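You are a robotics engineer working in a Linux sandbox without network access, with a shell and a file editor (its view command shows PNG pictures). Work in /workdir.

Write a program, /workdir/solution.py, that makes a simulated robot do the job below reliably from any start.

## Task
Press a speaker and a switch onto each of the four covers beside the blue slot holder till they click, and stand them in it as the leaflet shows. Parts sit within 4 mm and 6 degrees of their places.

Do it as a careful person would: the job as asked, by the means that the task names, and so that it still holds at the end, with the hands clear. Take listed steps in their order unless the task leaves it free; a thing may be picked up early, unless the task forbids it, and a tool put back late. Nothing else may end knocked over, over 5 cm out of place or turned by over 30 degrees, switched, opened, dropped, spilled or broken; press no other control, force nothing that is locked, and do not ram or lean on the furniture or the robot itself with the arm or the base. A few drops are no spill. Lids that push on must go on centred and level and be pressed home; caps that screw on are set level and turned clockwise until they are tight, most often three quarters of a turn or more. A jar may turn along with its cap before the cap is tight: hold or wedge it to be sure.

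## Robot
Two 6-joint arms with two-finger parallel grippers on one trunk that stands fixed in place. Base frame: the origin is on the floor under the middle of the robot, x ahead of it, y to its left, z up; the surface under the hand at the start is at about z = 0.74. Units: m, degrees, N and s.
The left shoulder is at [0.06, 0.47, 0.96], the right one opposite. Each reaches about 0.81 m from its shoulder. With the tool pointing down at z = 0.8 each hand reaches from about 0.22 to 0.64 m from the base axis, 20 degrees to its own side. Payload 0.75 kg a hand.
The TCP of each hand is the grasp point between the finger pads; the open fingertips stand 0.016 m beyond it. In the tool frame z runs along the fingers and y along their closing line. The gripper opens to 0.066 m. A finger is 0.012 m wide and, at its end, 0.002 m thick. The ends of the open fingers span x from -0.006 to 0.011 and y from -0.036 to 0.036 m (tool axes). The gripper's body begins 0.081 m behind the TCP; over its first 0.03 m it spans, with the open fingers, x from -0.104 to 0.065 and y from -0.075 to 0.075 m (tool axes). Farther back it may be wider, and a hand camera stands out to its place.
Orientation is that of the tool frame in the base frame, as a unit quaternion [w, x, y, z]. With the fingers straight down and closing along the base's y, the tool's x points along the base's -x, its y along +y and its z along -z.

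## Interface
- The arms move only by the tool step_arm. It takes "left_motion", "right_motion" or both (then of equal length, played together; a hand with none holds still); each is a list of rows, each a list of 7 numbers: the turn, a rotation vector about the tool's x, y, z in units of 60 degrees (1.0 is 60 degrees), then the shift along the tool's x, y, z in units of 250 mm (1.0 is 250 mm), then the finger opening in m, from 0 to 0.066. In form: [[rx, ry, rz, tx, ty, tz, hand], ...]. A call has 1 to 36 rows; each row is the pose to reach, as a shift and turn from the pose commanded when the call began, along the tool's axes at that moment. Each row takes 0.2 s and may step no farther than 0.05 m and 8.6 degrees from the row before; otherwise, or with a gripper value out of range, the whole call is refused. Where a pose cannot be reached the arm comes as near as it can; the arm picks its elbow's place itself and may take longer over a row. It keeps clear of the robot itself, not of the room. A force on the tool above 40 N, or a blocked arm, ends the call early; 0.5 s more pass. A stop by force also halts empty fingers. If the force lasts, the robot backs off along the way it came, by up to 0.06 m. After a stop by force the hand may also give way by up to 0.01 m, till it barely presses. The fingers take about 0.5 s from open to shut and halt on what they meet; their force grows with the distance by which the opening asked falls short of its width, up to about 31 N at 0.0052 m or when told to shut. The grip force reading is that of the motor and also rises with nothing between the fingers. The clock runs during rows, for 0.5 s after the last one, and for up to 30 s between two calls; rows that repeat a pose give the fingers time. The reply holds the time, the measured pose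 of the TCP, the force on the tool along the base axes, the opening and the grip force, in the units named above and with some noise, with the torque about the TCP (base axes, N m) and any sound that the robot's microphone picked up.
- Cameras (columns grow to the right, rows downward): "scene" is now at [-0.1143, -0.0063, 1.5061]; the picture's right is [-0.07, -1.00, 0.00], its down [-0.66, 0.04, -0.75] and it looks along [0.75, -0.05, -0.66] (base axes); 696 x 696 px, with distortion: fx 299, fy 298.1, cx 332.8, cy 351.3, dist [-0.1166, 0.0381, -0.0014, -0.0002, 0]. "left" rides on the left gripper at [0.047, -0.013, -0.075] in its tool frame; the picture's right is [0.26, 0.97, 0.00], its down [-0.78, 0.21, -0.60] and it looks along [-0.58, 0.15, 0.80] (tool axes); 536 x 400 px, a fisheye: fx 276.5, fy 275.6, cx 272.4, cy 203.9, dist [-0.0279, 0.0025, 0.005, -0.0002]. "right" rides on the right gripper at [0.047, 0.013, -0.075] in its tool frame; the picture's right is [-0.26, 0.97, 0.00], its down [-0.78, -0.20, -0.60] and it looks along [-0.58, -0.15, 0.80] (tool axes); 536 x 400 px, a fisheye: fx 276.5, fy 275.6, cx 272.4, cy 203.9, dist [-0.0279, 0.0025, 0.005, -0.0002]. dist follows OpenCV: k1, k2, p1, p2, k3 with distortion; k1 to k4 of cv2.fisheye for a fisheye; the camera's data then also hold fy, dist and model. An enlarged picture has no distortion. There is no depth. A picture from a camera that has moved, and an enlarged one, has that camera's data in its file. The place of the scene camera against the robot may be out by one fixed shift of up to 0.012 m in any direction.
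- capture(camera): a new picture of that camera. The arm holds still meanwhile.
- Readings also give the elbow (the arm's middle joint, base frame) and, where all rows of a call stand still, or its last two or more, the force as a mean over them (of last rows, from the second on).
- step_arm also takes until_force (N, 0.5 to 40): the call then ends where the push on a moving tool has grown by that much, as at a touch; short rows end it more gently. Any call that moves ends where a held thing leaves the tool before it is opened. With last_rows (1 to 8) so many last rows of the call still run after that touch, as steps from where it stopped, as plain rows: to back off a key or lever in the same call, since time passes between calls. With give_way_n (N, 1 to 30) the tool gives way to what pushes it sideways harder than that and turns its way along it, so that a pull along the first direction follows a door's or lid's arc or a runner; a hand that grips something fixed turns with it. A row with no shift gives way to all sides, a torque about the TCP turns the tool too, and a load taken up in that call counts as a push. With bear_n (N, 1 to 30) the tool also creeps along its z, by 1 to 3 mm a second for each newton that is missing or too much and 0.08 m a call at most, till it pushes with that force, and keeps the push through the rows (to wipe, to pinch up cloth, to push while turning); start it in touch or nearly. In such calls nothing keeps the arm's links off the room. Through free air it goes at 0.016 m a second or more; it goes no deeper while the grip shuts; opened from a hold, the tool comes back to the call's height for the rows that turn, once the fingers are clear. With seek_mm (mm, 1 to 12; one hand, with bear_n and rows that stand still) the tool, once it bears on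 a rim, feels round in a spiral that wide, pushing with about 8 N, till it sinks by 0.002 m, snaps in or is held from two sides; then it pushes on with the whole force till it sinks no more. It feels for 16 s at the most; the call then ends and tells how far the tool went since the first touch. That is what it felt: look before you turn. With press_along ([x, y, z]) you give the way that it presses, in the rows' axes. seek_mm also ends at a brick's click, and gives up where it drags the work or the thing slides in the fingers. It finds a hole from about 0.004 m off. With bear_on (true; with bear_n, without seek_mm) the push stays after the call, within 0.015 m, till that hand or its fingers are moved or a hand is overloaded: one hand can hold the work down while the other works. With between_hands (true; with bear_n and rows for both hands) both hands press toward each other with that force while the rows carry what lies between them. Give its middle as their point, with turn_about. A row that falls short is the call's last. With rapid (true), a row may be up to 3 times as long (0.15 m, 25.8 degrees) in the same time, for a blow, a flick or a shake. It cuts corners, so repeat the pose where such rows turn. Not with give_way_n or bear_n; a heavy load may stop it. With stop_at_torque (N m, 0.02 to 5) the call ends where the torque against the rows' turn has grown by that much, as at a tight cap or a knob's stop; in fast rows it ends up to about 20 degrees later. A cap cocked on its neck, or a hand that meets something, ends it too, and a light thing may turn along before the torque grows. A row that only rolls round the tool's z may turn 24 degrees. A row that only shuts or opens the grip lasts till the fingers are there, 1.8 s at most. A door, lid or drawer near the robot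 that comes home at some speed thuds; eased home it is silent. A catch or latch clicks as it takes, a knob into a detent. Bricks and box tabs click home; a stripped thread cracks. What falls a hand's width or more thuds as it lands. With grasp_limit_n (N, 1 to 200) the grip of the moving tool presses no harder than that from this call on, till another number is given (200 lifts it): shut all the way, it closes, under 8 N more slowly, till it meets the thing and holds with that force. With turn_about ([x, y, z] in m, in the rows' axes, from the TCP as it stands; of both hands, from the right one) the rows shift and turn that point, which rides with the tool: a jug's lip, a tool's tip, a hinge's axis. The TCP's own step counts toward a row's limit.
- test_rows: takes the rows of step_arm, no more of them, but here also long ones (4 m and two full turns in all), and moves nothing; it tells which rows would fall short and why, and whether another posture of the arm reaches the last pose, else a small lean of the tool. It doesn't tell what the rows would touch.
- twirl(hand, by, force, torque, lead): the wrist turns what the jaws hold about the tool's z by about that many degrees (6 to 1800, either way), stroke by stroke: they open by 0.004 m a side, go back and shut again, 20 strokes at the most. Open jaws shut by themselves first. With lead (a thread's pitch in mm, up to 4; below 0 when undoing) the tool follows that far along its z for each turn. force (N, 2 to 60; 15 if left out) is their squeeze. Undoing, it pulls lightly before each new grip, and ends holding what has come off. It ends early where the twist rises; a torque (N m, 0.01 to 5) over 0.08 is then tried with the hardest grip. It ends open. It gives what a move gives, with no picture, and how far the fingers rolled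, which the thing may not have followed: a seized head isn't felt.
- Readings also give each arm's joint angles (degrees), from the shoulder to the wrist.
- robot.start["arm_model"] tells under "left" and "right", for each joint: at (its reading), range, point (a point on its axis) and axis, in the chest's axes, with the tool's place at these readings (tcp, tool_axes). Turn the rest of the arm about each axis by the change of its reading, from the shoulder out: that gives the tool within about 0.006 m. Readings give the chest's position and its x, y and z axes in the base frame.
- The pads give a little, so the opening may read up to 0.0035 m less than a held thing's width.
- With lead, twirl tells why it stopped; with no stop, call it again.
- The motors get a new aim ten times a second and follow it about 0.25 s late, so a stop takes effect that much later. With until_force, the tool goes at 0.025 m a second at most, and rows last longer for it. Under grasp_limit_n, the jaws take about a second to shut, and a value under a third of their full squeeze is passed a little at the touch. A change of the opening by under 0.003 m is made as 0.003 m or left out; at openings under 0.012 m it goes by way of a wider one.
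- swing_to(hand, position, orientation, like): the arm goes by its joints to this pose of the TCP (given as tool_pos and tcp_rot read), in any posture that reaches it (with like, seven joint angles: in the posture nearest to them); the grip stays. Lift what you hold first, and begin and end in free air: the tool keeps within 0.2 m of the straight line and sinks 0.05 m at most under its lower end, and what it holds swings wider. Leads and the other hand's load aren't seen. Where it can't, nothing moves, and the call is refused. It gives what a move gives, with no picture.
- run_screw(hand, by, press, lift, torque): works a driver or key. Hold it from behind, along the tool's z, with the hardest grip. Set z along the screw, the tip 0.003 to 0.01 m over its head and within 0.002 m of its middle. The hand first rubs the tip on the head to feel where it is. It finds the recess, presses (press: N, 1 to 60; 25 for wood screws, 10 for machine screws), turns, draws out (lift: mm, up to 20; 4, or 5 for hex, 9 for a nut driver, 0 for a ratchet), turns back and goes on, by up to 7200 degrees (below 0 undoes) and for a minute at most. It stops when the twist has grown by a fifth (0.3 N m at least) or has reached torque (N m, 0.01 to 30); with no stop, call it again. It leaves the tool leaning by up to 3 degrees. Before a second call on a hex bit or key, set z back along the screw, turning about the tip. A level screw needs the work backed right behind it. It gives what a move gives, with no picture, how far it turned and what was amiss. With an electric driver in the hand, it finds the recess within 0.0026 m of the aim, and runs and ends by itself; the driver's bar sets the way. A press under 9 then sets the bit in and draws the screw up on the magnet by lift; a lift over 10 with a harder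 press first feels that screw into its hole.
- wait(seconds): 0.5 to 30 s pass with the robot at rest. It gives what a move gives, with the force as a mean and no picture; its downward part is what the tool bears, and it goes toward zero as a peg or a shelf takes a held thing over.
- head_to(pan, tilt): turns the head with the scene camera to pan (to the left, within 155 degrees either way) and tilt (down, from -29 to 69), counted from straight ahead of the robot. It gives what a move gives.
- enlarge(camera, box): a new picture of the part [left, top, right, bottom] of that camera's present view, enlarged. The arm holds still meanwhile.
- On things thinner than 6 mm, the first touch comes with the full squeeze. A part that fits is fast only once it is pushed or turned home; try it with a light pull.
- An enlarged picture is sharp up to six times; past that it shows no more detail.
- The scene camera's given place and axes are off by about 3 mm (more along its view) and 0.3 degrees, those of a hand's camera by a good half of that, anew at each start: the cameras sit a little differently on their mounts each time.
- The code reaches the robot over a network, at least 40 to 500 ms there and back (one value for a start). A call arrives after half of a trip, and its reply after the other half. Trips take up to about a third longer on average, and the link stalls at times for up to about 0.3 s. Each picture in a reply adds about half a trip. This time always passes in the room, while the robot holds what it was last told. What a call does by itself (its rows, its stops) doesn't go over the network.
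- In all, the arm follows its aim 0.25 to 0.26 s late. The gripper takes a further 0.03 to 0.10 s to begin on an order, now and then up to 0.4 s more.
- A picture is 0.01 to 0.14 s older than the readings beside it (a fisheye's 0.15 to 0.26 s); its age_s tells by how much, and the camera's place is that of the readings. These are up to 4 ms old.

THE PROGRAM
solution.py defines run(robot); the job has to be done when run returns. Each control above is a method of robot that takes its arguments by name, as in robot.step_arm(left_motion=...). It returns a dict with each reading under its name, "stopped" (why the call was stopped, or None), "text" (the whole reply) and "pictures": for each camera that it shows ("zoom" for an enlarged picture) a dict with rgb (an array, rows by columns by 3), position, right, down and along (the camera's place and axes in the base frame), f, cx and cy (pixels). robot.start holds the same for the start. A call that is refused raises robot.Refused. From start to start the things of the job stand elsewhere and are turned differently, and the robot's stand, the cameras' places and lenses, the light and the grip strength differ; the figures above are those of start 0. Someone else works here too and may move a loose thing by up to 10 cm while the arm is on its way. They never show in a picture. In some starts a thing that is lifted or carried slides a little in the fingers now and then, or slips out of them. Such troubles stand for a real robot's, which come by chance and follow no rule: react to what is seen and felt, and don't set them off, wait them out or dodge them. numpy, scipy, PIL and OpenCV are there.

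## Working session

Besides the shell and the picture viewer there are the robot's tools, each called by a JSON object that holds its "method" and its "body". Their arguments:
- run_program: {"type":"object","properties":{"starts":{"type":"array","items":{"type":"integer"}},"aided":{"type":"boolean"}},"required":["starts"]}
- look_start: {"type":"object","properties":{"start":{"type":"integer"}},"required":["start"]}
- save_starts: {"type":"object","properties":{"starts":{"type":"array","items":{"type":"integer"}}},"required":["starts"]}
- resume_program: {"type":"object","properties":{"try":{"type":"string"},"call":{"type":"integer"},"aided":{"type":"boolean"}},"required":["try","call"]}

Start 0 reads:
time: 0.0
left_tool_pos: [0.3261, 0.138, 0.9963]
left_tcp_rot: [-0.003, 0.001, 1.0, 0.004]
left_ft_force: [0.0, -0.5, 0.5]
left_moment: [0.02, 0.04, -0.02]
left_opening: 0.0659
left_grip_force: 0.1
left_joint angles: [51.3, 14.0, 0.0, 83.7, 0.0, 82.9, 51.2]
left_elbow: [0.1421, 0.368, 1.237]
right_tool_pos: [0.3178, -0.1569, 1.0612]
right_tcp_rot: [-0.003, 0.0, 1.0, -0.004]
right_ft_force: [-0.2, -0.4, 0.5]
right_moment: [0.01, 0.01, 0.0]
right_opening: 0.0659
right_grip_force: 0.1
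right_joint angles: [50.6, 9.5, 0.0, 77.7, -0.1, 93.5, 50.5]
right_elbow: [0.1289, -0.3862, 1.2461]
chest position: [-0.0001, -0.0002, 0.96]
chest axes: [[1.0, 0.0, 0.0], [0.0, 1.0, 0.0], [0.0, 0.0, 1.0]]
head pan, tilt: [-3.9, 41.5]
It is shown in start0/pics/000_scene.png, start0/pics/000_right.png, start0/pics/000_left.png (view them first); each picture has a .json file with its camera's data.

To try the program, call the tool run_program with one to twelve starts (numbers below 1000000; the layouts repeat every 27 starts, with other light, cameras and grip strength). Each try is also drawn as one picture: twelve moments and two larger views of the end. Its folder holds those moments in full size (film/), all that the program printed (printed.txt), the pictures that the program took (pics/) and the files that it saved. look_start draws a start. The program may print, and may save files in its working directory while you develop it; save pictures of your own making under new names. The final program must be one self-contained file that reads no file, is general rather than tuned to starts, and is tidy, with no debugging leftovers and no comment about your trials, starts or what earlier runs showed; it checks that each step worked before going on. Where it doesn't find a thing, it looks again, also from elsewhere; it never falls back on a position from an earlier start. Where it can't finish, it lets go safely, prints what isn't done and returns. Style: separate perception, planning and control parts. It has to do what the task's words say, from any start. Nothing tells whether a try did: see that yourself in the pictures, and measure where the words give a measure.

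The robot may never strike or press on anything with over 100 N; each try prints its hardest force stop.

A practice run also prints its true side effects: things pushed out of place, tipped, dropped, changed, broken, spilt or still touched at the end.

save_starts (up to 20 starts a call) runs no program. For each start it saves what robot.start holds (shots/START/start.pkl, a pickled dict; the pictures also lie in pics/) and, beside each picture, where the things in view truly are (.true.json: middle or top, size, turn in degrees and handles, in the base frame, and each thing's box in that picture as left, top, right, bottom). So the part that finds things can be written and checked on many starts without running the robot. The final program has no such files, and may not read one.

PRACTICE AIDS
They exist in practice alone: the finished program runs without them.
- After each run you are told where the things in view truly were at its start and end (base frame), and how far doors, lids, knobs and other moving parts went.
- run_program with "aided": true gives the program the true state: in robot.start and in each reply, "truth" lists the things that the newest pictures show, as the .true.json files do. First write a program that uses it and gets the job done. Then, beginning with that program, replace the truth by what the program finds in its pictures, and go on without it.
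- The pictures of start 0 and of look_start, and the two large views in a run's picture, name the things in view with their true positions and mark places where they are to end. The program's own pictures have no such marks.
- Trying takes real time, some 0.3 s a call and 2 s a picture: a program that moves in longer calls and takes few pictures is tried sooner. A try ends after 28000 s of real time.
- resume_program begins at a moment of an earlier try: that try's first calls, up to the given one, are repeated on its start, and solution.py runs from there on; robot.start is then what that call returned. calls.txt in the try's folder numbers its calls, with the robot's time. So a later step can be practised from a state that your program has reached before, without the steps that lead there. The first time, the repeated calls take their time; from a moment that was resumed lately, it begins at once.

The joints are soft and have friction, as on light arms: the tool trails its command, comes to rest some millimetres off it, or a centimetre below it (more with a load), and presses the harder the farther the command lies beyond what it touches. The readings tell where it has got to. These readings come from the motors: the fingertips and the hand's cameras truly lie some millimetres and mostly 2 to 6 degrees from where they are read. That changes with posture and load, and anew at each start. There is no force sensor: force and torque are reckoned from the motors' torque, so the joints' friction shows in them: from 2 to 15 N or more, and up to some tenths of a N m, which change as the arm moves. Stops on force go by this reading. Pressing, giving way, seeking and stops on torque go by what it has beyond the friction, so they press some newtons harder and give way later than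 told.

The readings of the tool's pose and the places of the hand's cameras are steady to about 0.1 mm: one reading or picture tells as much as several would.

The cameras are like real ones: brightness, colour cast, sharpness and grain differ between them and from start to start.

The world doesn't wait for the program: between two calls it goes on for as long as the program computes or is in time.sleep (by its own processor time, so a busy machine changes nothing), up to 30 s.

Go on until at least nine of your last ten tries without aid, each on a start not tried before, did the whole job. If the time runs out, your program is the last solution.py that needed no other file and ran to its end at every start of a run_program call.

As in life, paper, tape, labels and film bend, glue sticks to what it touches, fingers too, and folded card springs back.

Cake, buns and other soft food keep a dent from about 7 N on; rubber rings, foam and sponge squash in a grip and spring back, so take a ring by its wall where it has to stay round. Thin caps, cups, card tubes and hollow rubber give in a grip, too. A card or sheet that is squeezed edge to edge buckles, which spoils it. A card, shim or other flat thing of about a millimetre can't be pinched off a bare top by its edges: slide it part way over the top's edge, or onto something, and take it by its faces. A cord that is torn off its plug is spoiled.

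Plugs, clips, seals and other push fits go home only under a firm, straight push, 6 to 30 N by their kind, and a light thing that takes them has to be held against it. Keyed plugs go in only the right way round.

```bash
cd /workdir; ls -laR . | head -50; cat start0/pics/*.json; nproc; free -g
```

```text
.:
total 16
drwxr-xr-x  4 agent agent 4096 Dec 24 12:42 .
drwxr-xr-x 22 root  root  4096 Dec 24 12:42 ..
drwxr-xr-x  2 agent agent 4096 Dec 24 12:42 pics
drwxr-xr-x  3 agent agent 4096 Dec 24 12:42 start0

./pics:
total 8
drwxr-xr-x 2 agent agent 4096 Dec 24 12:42 .
drwxr-xr-x 4 agent agent 4096 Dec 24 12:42 ..

./start0:
total 12
drwxr-xr-x 3 agent agent 4096 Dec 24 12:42 .
drwxr-xr-x 4 agent agent 4096 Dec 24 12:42 ..
drwxr-xr-x 2 agent agent 4096 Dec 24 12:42 pics

./start0/pics:
total 1148
drwxr-xr-x 2 agent agent   4096 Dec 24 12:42 .
drwxr-xr-x 3 agent agent   4096 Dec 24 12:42 ..
-rw-r--r-- 1 agent agent    273 Jan  1  1970 000_left.json
-rw-r--r-- 1 agent agent 292835 Jan  1  1970 000_left.png
-rw-r--r-- 1 agent agent    276 Jan  1  1970 000_right.json
-rw-r--r-- 1 agent agent 356100 Jan  1  1970 000_right.png
-rw-r--r-- 1 agent agent    280 Jan  1  1970 000_scene.json
-rw-r--r-- 1 agent agent 501543 Jan  1  1970 000_scene.png
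{"position": [0.2786, 0.1249, 1.0709], "right": [-0.2546, 0.967, 0.0102], "down": [0.7804, 0.1991, 0.5926], "along": [0.5711, 0.1589, -0.8053], "f": 276.5, "cx": 272.4, "cy": 203.9, "fy": 275.6, "dist": [-0.0279, 0.0025, 0.005, -0.0002], "model": "fisheye", "age_s": 0.164}{"position": [0.2708, -0.144, 1.1371], "right": [0.2551, 0.9668, -0.0112], "down": [0.7791, -0.1987, 0.5946], "along": [0.5727, -0.1604, -0.8039], "f": 276.5, "cx": 272.4, "cy": 203.9, "fy": 275.6, "dist": [-0.0279, 0.0025, 0.005, -0.0002], "model": "fisheye", "age_s": 0.218}{"position": [-0.1143, -0.0063, 1.5061], "right": [-0.0677, -0.9977, 0.0], "down": [-0.661, 0.0449, -0.7491], "along": [0.7474, -0.0507, -0.6625], "f": 299.0, "cx": 332.8, "cy": 351.3, "fy": 298.1, "dist": [-0.1166, 0.0381, -0.0014, -0.0002, 0], "model": "radial", "age_s": 0.024}2
               total        used        free      shared  buff/cache   available
Mem:               3           0           3           0           0           3
Swap:              0           0           0
```

View /workdir/start0/pics/000_scene.png

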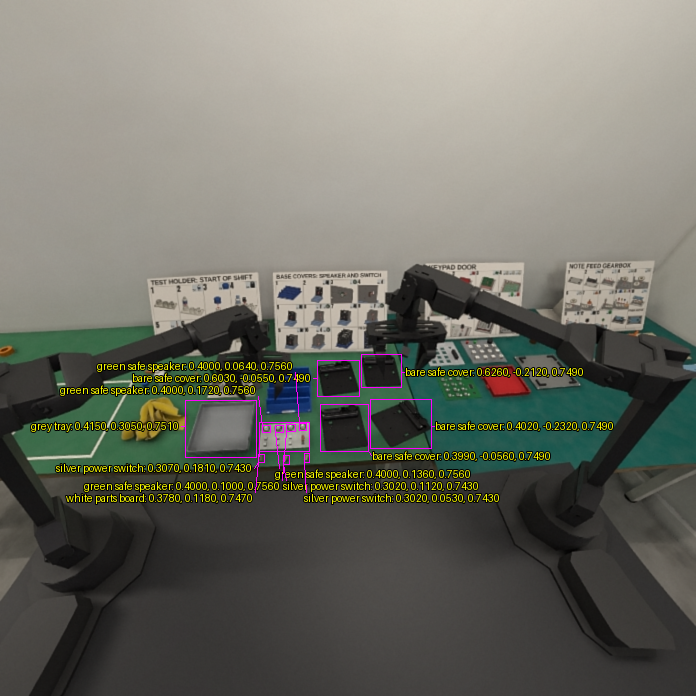

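View /workdir/start0/pics/000_right.png

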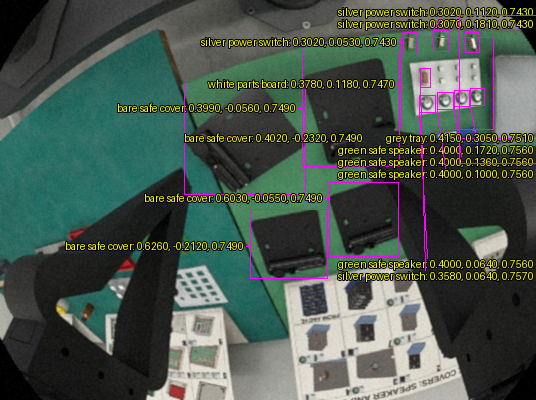

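View /workdir/start0/pics/000_left.png

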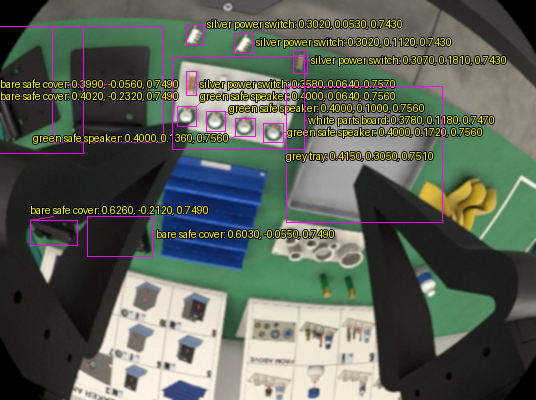

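{"method": "save_starts", "body": {"starts": [0,1,2,3,4,5,6,7,8,9,10,11,12,13,14,15,16,17,18,19]}}

```text
shots/0: start.pkl, pics/000_scene.true.json, pics/000_right.true.json, pics/000_left.true.json
shots/1: start.pkl, pics/000_scene.true.json, pics/000_right.true.json, pics/000_left.true.json
shots/2: start.pkl, pics/000_scene.true.json, pics/000_right.true.json, pics/000_left.true.json
shots/3: start.pkl, pics/000_scene.true.json, pics/000_right.true.json, pics/000_left.true.json
shots/4: start.pkl, pics/000_scene.true.json, pics/000_right.true.json, pics/000_left.true.json
shots/5: start.pkl, pics/000_scene.true.json, pics/000_right.true.json, pics/000_left.true.json
shots/6: start.pkl, pics/000_scene.true.json, pics/000_right.true.json, pics/000_left.true.json
shots/7: start.pkl, pics/000_scene.true.json, pics/000_right.true.json, pics/000_left.true.json
shots/8: start.pkl, pics/000_scene.true.json, pics/000_right.true.json, pics/000_left.true.json
shots/9: start.pkl, pics/000_scene.true.json, pics/000_right.true.json, pics/000_left.true.json
shots/10: start.pkl, pics/000_scene.true.json, pics/000_right.true.json, pics/000_left.true.json
shots/11: start.pkl, pics/000_scene.true.json, pics/000_right.true.json, pics/000_left.true.json
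shots/12: start.pkl, pics/000_scene.true.json, pics/000_right.true.json, pics/000_left.true.json
shots/13: start.pkl, pics/000_scene.true.json, pics/000_right.true.json, pics/000_left.true.json
shots/14: start.pkl, pics/000_scene.true.json, pics/000_right.true.json, pics/000_left.true.json
shots/15: start.pkl, pics/000_scene.true.json, pics/000_right.true.json, pics/000_left.true.json
shots/16: start.pkl, pics/000_scene.true.json, pics/000_right.true.json, pics/000_left.true.json
shots/17: start.pkl, pics/000_scene.true.json, pics/000_right.true.json, pics/000_left.true.json
shots/18: start.pkl, pics/000_scene.true.json, pics/000_right.true.json, pics/000_left.true.json
shots/19: start.pkl, pics/000_scene.true.json, pics/000_right.true.json, pics/000_left.true.json
```

```bash
cd /workdir; cat > solution.py <<'EOF'
import numpy as np
from PIL import Image
def run(robot):
    s = robot.start
    print({k:(v if k not in('pictures',) else None) for k,v in s.items()})
    r = robot.enlarge(camera='scene', box=[270,260,395,360])
    print(r['text'])
    z = r['pictures']['zoom']; print({k:v for k,v in z.items() if k!='rgb'}, z['rgb'].shape)
    r = robot.enlarge(camera='scene', box=[230,350,350,470])
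    r = robot.enlarge(camera='scene', box=[310,345,435,470])
    r = robot.enlarge(camera='scene', box=[270,270,330,315])
    r = robot.enlarge(camera='scene', box=[330,270,390,315])
    r = robot.enlarge(camera='scene', box=[270,310,330,355])
    r = robot.enlarge(camera='scene', box=[330,310,390,355])
EOF
```

```text
(no output)
```

{"method": "run_program", "body": {"starts": [0], "aided": true}}

```text
start 0: the program ran to its end; ended at 1 s after 7 calls; force stops 0; side effects: none; picture: runs/002_start0/film.png
truly, at the start (base frame, m): bare safe cover middle [0.399, -0.056, 0.749], turned -87.0 degrees; bare safe cover middle [0.402, -0.232, 0.749], turned -159.0 degrees; bare safe cover middle [0.603, -0.055, 0.749], turned -84.0 degrees; bare safe cover middle [0.626, -0.212, 0.749], turned -93.0 degrees; green safe speaker middle [0.4, 0.172, 0.756], turned -90.0 degrees; silver power switch middle [0.307, 0.181, 0.743], turned -80.0 degrees; green safe speaker middle [0.4, 0.136, 0.756], turned -90.0 degrees; silver power switch middle [0.302, 0.112, 0.743], turned 73.0 degrees; green safe speaker middle [0.4, 0.1, 0.756], turned -90.0 degrees; silver power switch middle [0.302, 0.053, 0.743], turned 77.0 degrees; green safe speaker middle [0.4, 0.064, 0.756], turned -90.0 degrees; silver power switch middle [0.358, 0.064, 0.757], turned -90.0 degrees; white parts board middle [0.378, 0.118, 0.747], turned -90.0 degrees; grey tray middle [0.415, 0.305, 0.751], turned -90.0 degrees
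truly, at the end (base frame, m): bare safe cover middle [0.399, -0.056, 0.749], turned -87.0 degrees; bare safe cover middle [0.402, -0.232, 0.749], turned -159.0 degrees; bare safe cover middle [0.603, -0.055, 0.749], turned -84.0 degrees; bare safe cover middle [0.626, -0.212, 0.749], turned -93.0 degrees; green safe speaker middle [0.4, 0.172, 0.756], turned -90.0 degrees; silver power switch middle [0.307, 0.181, 0.743], turned -80.0 degrees; green safe speaker middle [0.4, 0.136, 0.756], turned -90.0 degrees; silver power switch middle [0.302, 0.112, 0.743], turned 73.0 degrees; green safe speaker middle [0.4, 0.1, 0.756], turned -90.0 degrees; silver power switch middle [0.302, 0.053, 0.743], turned 77.0 degrees; green safe speaker middle [0.4, 0.064, 0.756], turned -90.0 degrees; silver power switch middle [0.358, 0.064, 0.757], turned -90.0 degrees; white parts board middle [0.378, 0.118, 0.747], turned -90.0 degrees; grey tray middle [0.415, 0.305, 0.751], turned -90.0 degrees
ower switch', 'centre': [0.302, 0.053, 0.743], 'size': [0.007, 0.027, 0.015], 'yaw': 77.0, 'tilt': 90, 'foot_top_z': [0.74, 0.747]}, {'name': 'green safe speaker', 'centre': [0.4, 0.064, 0.756], 'size': [0.023, 0.023, 0.006], 'yaw': -90.0, 'tilt': 0, 'foot_top_z': [0.753, 0.759]}, {'name': 'silver power switch', 'centre': [0.358, 0.064, 0.757], 'size': [0.007, 0.027, 0.015], 'yaw': -90.0, 'tilt': 0, 'foot_top_z': [0.75, 0.764]}, {'name': 'white parts board', 'centre': [0.378, 0.118, 0.747], 'size': [0.144, 0.086, 0.014], 'yaw': -90.0, 'tilt': 0, 'foot_top_z': [0.74, 0.754]}, {'name': 'grey tray', 'centre': [0.415, 0.305, 0.751], 'size': [0.175, 0.175, 0.022], 'yaw': -90.0, 'tilt': 0, 'foot_top_z': [0.74, 0.762]}], 'pictures': None, 'arm_model': {'left': {'at': [51.31, 14.05, 0.0, 83.74,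 0.01, 82.92, 51.18], 'range': [[-175.0, 175.0], [-104.0, 70.0], [0.0, 0.0], [2.0, 178.0], [-175.0, 175.0], [-105.0, 126.0], [-175.0, 175.0]], 'point': [[0.06, 0.47, -0.048], [0.06, 0.47, 0.0], [0.06, 0.47, 0.0], [0.1416, 0.3681, 0.2766], [0.2655, 0.2134, 0.2495], [0.3275, 0.1361, 0.2359], [0.3266, 0.1371, 0.1312]], 'axis': [[0.0, 0.0, -1.0], [0.7805, 0.6252, 0.0], [0.0, 0.0, 0.0], [0.7805, 0.6252, 0.0], [-0.6194, 0.7733, 0.1355], [0.7805, 0.6252, -0.0002], [0.0078, -0.0095, 0.9999]], 'slides': [False, False, False, False, False, False, False], 'tcp': [0.326, 0.138, 0.0362], 'tool_axes': [[-1.0, 0.0014, 0.0071], [0.0015, 1.0, 0.0095], [-0.0071, 0.0095, -0.9999]]}, 'right': {'at': [50.56, 9.47, 0.0, 77.66, -0.08, 93.49, 50.47], 'range': [[-175.0, 175.0], [-104.0, 70.0], [0.0, 0.0], [2.0, 178.0], [-175.0, 175.0], [-105.0, 126.0], [-175.0, 175.0]], 'point': [[0.06, -0.47, -0.0481], [0.06, -0.47, 0.0], [0.06, -0.47, 0.0], [0.1287, -0.3865, 0.2861], [0.2556, -0.2322, 0.2961], [0.319, -0.1551, 0.3011], [0.3184, -0.1561, 0.1963]], 'axis': [[0.0, 0.0, 1.0], [-0.7723, 0.6353, 0.0], [0.0, 0.0, 0.0], [-0.7723, 0.6353, 0.0], [0.6345, 0.7713, 0.0499], [-0.7723, 0.6353, -0.0014], [-0.0059, -0.0094, -0.9999]], 'slides': [False, False, False, False, False, False, False], 'tcp': [0.3179, -0.157, 0.1013], 'tool_axes': [[-1.0, -0.0007, 0.0051], [-0.0007, 1.0, -0.0094], [-0.0051, -0.0094, -0.9999]]}}}
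5.49 times; it has an f, cx and cy of its own
{'position': array([-0.1143, -0.0063,  1.5061]), 'right': array([-0.0677, -0.9977,  0.    ]), 'down': array([-0.661 ,  0.0449, -0.7491]), 'along': array([ 0.7474, -0.0507, -0.6625]), 'f': 1640.1, 'cx': 349.7, 'cy': 578.5, 'age_s': 0.037} (696, 696, 3)
```

```bash
cd /workdir; ls -R runs | head -50; cat runs/002_start0/printed.txt | cut -c1-3000; cat runs/002_start0/calls.txt; cat shots/0/pics/000_scene.true.json
```

```text
runs:
002_start0

runs/002_start0:
calls.txt
film
film.png
pics
printed.txt
solution.py

runs/002_start0/film:
00_0s.png
01_0s.png
02_0s.png
03_0s.png
04_0s.png
05_0s.png
06_1s.png
07_1s.png
08_1s.png
09_1s.png
10_1s.png
11_1s.png

runs/002_start0/pics:
000_left.json
000_left.png
000_right.json
000_right.png
000_scene.json
000_scene.png
001_zoom.json
001_zoom.png
002_zoom.json
002_zoom.png
003_zoom.json
003_zoom.png
004_zoom.json
004_zoom.png
005_zoom.json
005_zoom.png
006_zoom.json
006_zoom.png
007_zoom.json
007_zoom.png
{'stopped': None, 'text': 'time: 0.0\nleft_tool_pos: [0.3261, 0.138, 0.9963]\nleft_tcp_rot: [-0.003, 0.001, 1.0, 0.004]\nleft_ft_force: [0.0, -0.5, 0.5]\nleft_moment: [0.02, 0.04, -0.02]\nleft_opening: 0.0659\nleft_grip_force: 0.1\nleft_joint angles: [51.3, 14.0, 0.0, 83.7, 0.0, 82.9, 51.2]\nleft_elbow: [0.1421, 0.368, 1.237]\nright_tool_pos: [0.3178, -0.1569, 1.0612]\nright_tcp_rot: [-0.003, 0.0, 1.0, -0.004]\nright_ft_force: [-0.2, -0.4, 0.5]\nright_moment: [0.01, 0.01, 0.0]\nright_opening: 0.0659\nright_grip_force: 0.1\nright_joint angles: [50.6, 9.5, 0.0, 77.7, -0.1, 93.5, 50.5]\nright_elbow: [0.1289, -0.3862, 1.2461]\nchest position: [-0.0001, -0.0002, 0.96]\nchest axes: [[1.0, 0.0, 0.0], [0.0, 1.0, 0.0], [0.0, 0.0, 1.0]]\nhead pan, tilt: [-3.9, 41.5]', 'time': 0.0, 'left_tool_pos':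 [0.3261, 0.138, 0.9963], 'left_tcp_rot': [-0.003, 0.001, 1.0, 0.004], 'left_ft_force': [0.0, -0.5, 0.5], 'left_moment': [0.02, 0.04, -0.02], 'left_opening': 0.0659, 'left_grip_force': 0.1, 'left_joint angles': [51.3, 14.0, 0.0, 83.7, 0.0, 82.9, 51.2], 'left_elbow': [0.1421, 0.368, 1.237], 'right_tool_pos': [0.3178, -0.1569, 1.0612], 'right_tcp_rot': [-0.003, 0.0, 1.0, -0.004], 'right_ft_force': [-0.2, -0.4, 0.5], 'right_moment': [0.01, 0.01, 0.0], 'right_opening': 0.0659, 'right_grip_force': 0.1, 'right_joint angles': [50.6, 9.5, 0.0, 77.7, -0.1, 93.5, 50.5], 'right_elbow': [0.1289, -0.3862, 1.2461], 'chest position': [-0.0001, -0.0002, 0.96], 'chest axes': [[1.0, 0.0, 0.0], [0.0, 1.0, 0.0], [0.0, 0.0, 1.0]], 'head pan, tilt': [-3.9, 41.5], 'truth': [{'name': 'bare safe cover', 'centre': [0.399, -0.056, 0.749], 'size': [0.125, 0.15, 0.018], 'yaw': -87.0, 'tilt': 0, 'foot_top_z': [0.74, 0.759]}, {'name': 'bare safe cover', 'centre': [0.402, -0.232, 0.749], 'size': [0.125, 0.15, 0.018], 'yaw': -159.0, 'tilt': 0, 'foot_top_z': [0.74, 0.759]}, {'name': 'bare safe cover', 'centre': [0.603, -0.055, 0.749], 'size': [0.125, 0.15, 0.018], 'yaw': -84.0, 'tilt': 0, 'foot_top_z': [0.74, 0.759]}, {'name': 'bare safe cover', 'centre': [0.626, -0.212, 0.749], 'size': [0.125, 0.15, 0.018], 'yaw': -93.0, 'tilt': 0, 'foot_top_z': [0.74, 0.759]}, {'name': 'green safe speaker', 'centre': [0.4, 0.172, 0.756], 'size': [0.023, 0.023, 0.006], 'yaw': -90.0, 'tilt': 0, 'foot_top_z': [0.753, 0.759]}, {'name': 'silver power switch', 'centre': [0.307, 0.181, 0.743], 'size': [0.007, 0.027, 0.015], 'yaw': -80.0, 'tilt': 90, 'foot_top_z': [0.74, 0.747]}, {'name': 'green safe speaker', 'centre': [0.4, 0.136, 0.756], 'size': [0.023, 0.023, 0.006], 'yaw': -90.0, 'tilt': 0, 'foot_top_z': [0.753, 0.759]},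 {'name': 'silver power switch', 'centre': [0.302, 0.112, 0.743], 'size': [0.007, 0.027, 0.015], 'yaw': 73.0, 'tilt': 90, 'foot_top_z': [0.74, 0.747]}, {'name': 'green safe speaker', 'centre': [0.4, 0.1, 0.756], 'size': [0.023, 0.023, 0.006], 'yaw': -90.0, 'tilt': 0, 'foot_top_z': [0.753, 0.759]}, {'name': 'silver power switch', 'centre': [0.302, 0.053, 0.743], 'size': [0.007, 0.027, 0.015], 'yaw': 
5.49 times; it has an f, cx and cy of its own
{'position': array([-0.1143, -0.0063,  1.5061]), 'right': array([-0.0677, -0.9977,  0.    ]), 'down': array([-0.661 ,  0.0449, -0.7491]), 'along': array([ 0.7474, -0.0507, -0.6625]), 'f': 1640.1, 'cx': 349.7, 'cy': 578.5, 'age_s': 0.037} (696, 696, 3)
1 0.1 s enlarge
2 0.2 s enlarge
3 0.4 s enlarge
4 0.5 s enlarge
5 0.7 s enlarge
6 0.8 s enlarge
7 0.9 s enlarge
{"time_s": 0.0, "things": [{"name": "bare safe cover", "centre": [0.399, -0.056, 0.749], "size": [0.125, 0.15, 0.018], "yaw": -87.0, "tilt": 0, "foot_top_z": [0.74, 0.759], "box": [320, 404, 368, 451]}, {"name": "bare safe cover", "centre": [0.402, -0.232, 0.749], "size": [0.125, 0.15, 0.018], "yaw": -159.0, "tilt": 0, "foot_top_z": [0.74, 0.759], "box": [370, 399, 431, 448]}, {"name": "bare safe cover", "centre": [0.603, -0.055, 0.749], "size": [0.125, 0.15, 0.018], "yaw": -84.0, "tilt": 0, "foot_top_z": [0.74, 0.759], "box": [317, 360, 359, 396]}, {"name": "bare safe cover", "centre": [0.626, -0.212, 0.749], "size": [0.125, 0.15, 0.018], "yaw": -93.0, "tilt": 0, "foot_top_z": [0.74, 0.759], "box": [361, 354, 401, 387]}, {"name": "green safe speaker", "centre": [0.4, 0.172, 0.756], "size": [0.023, 0.023, 0.006], "yaw": -90.0, "tilt": 0, "foot_top_z": [0.753, 0.759], "box": [262, 425, 270, 432]}, {"name": "silver power switch", "centre": [0.307, 0.181, 0.743], "size": [0.007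, 0.027, 0.015], "yaw": -80.0, "tilt": 90, "foot_top_z": [0.74, 0.747], "box": [258, 454, 264, 462]}, {"name": "green safe speaker", "centre": [0.4, 0.136, 0.756], "size": [0.023, 0.023, 0.006], "yaw": -90.0, "tilt": 0, "foot_top_z": [0.753, 0.759], "box": [275, 425, 283, 432]}, {"name": "silver power switch", "centre": [0.302, 0.112, 0.743], "size": [0.007, 0.027, 0.015], "yaw": 73.0, "tilt": 90, "foot_top_z": [0.74, 0.747], "box": [283, 455, 289, 464]}, {"name": "green safe speaker", "centre": [0.4, 0.1, 0.756], "size": [0.023, 0.023, 0.006], "yaw": -90.0, "tilt": 0, "foot_top_z": [0.753, 0.759], "box": [286, 424, 295, 431]}, {"name": "silver power switch", "centre": [0.302, 0.053, 0.743], "size": [0.007, 0.027, 0.015], "yaw": 77.0, "tilt": 90, "foot_top_z": [0.74, 0.747], "box": [304, 453, 309, 462]}, {"name": "green safe speaker", "centre": [0.4, 0.064, 0.756], "size": [0.023, 0.023, 0.006], "yaw": -90.0, "tilt": 0, "foot_top_z": [0.753, 0.759], "box": [299, 423, 306, 430]}, {"name": "silver power switch", "centre": [0.358, 0.064, 0.757], "size": [0.007, 0.027, 0.015], "yaw": -90.0, "tilt": 0, "foot_top_z": [0.75, 0.764]}, {"name": "white parts board", "centre": [0.378, 0.118, 0.747], "size": [0.144, 0.086, 0.014], "yaw": -90.0, "tilt": 0, "foot_top_z": [0.74, 0.754], "box": [259, 422, 309, 451]}, {"name": "grey tray", "centre": [0.415, 0.305, 0.751], "size": [0.175, 0.175, 0.022], "yaw": -90.0, "tilt": 0, "foot_top_z": [0.74, 0.762], "box": [185, 400, 256, 457]}]}
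```

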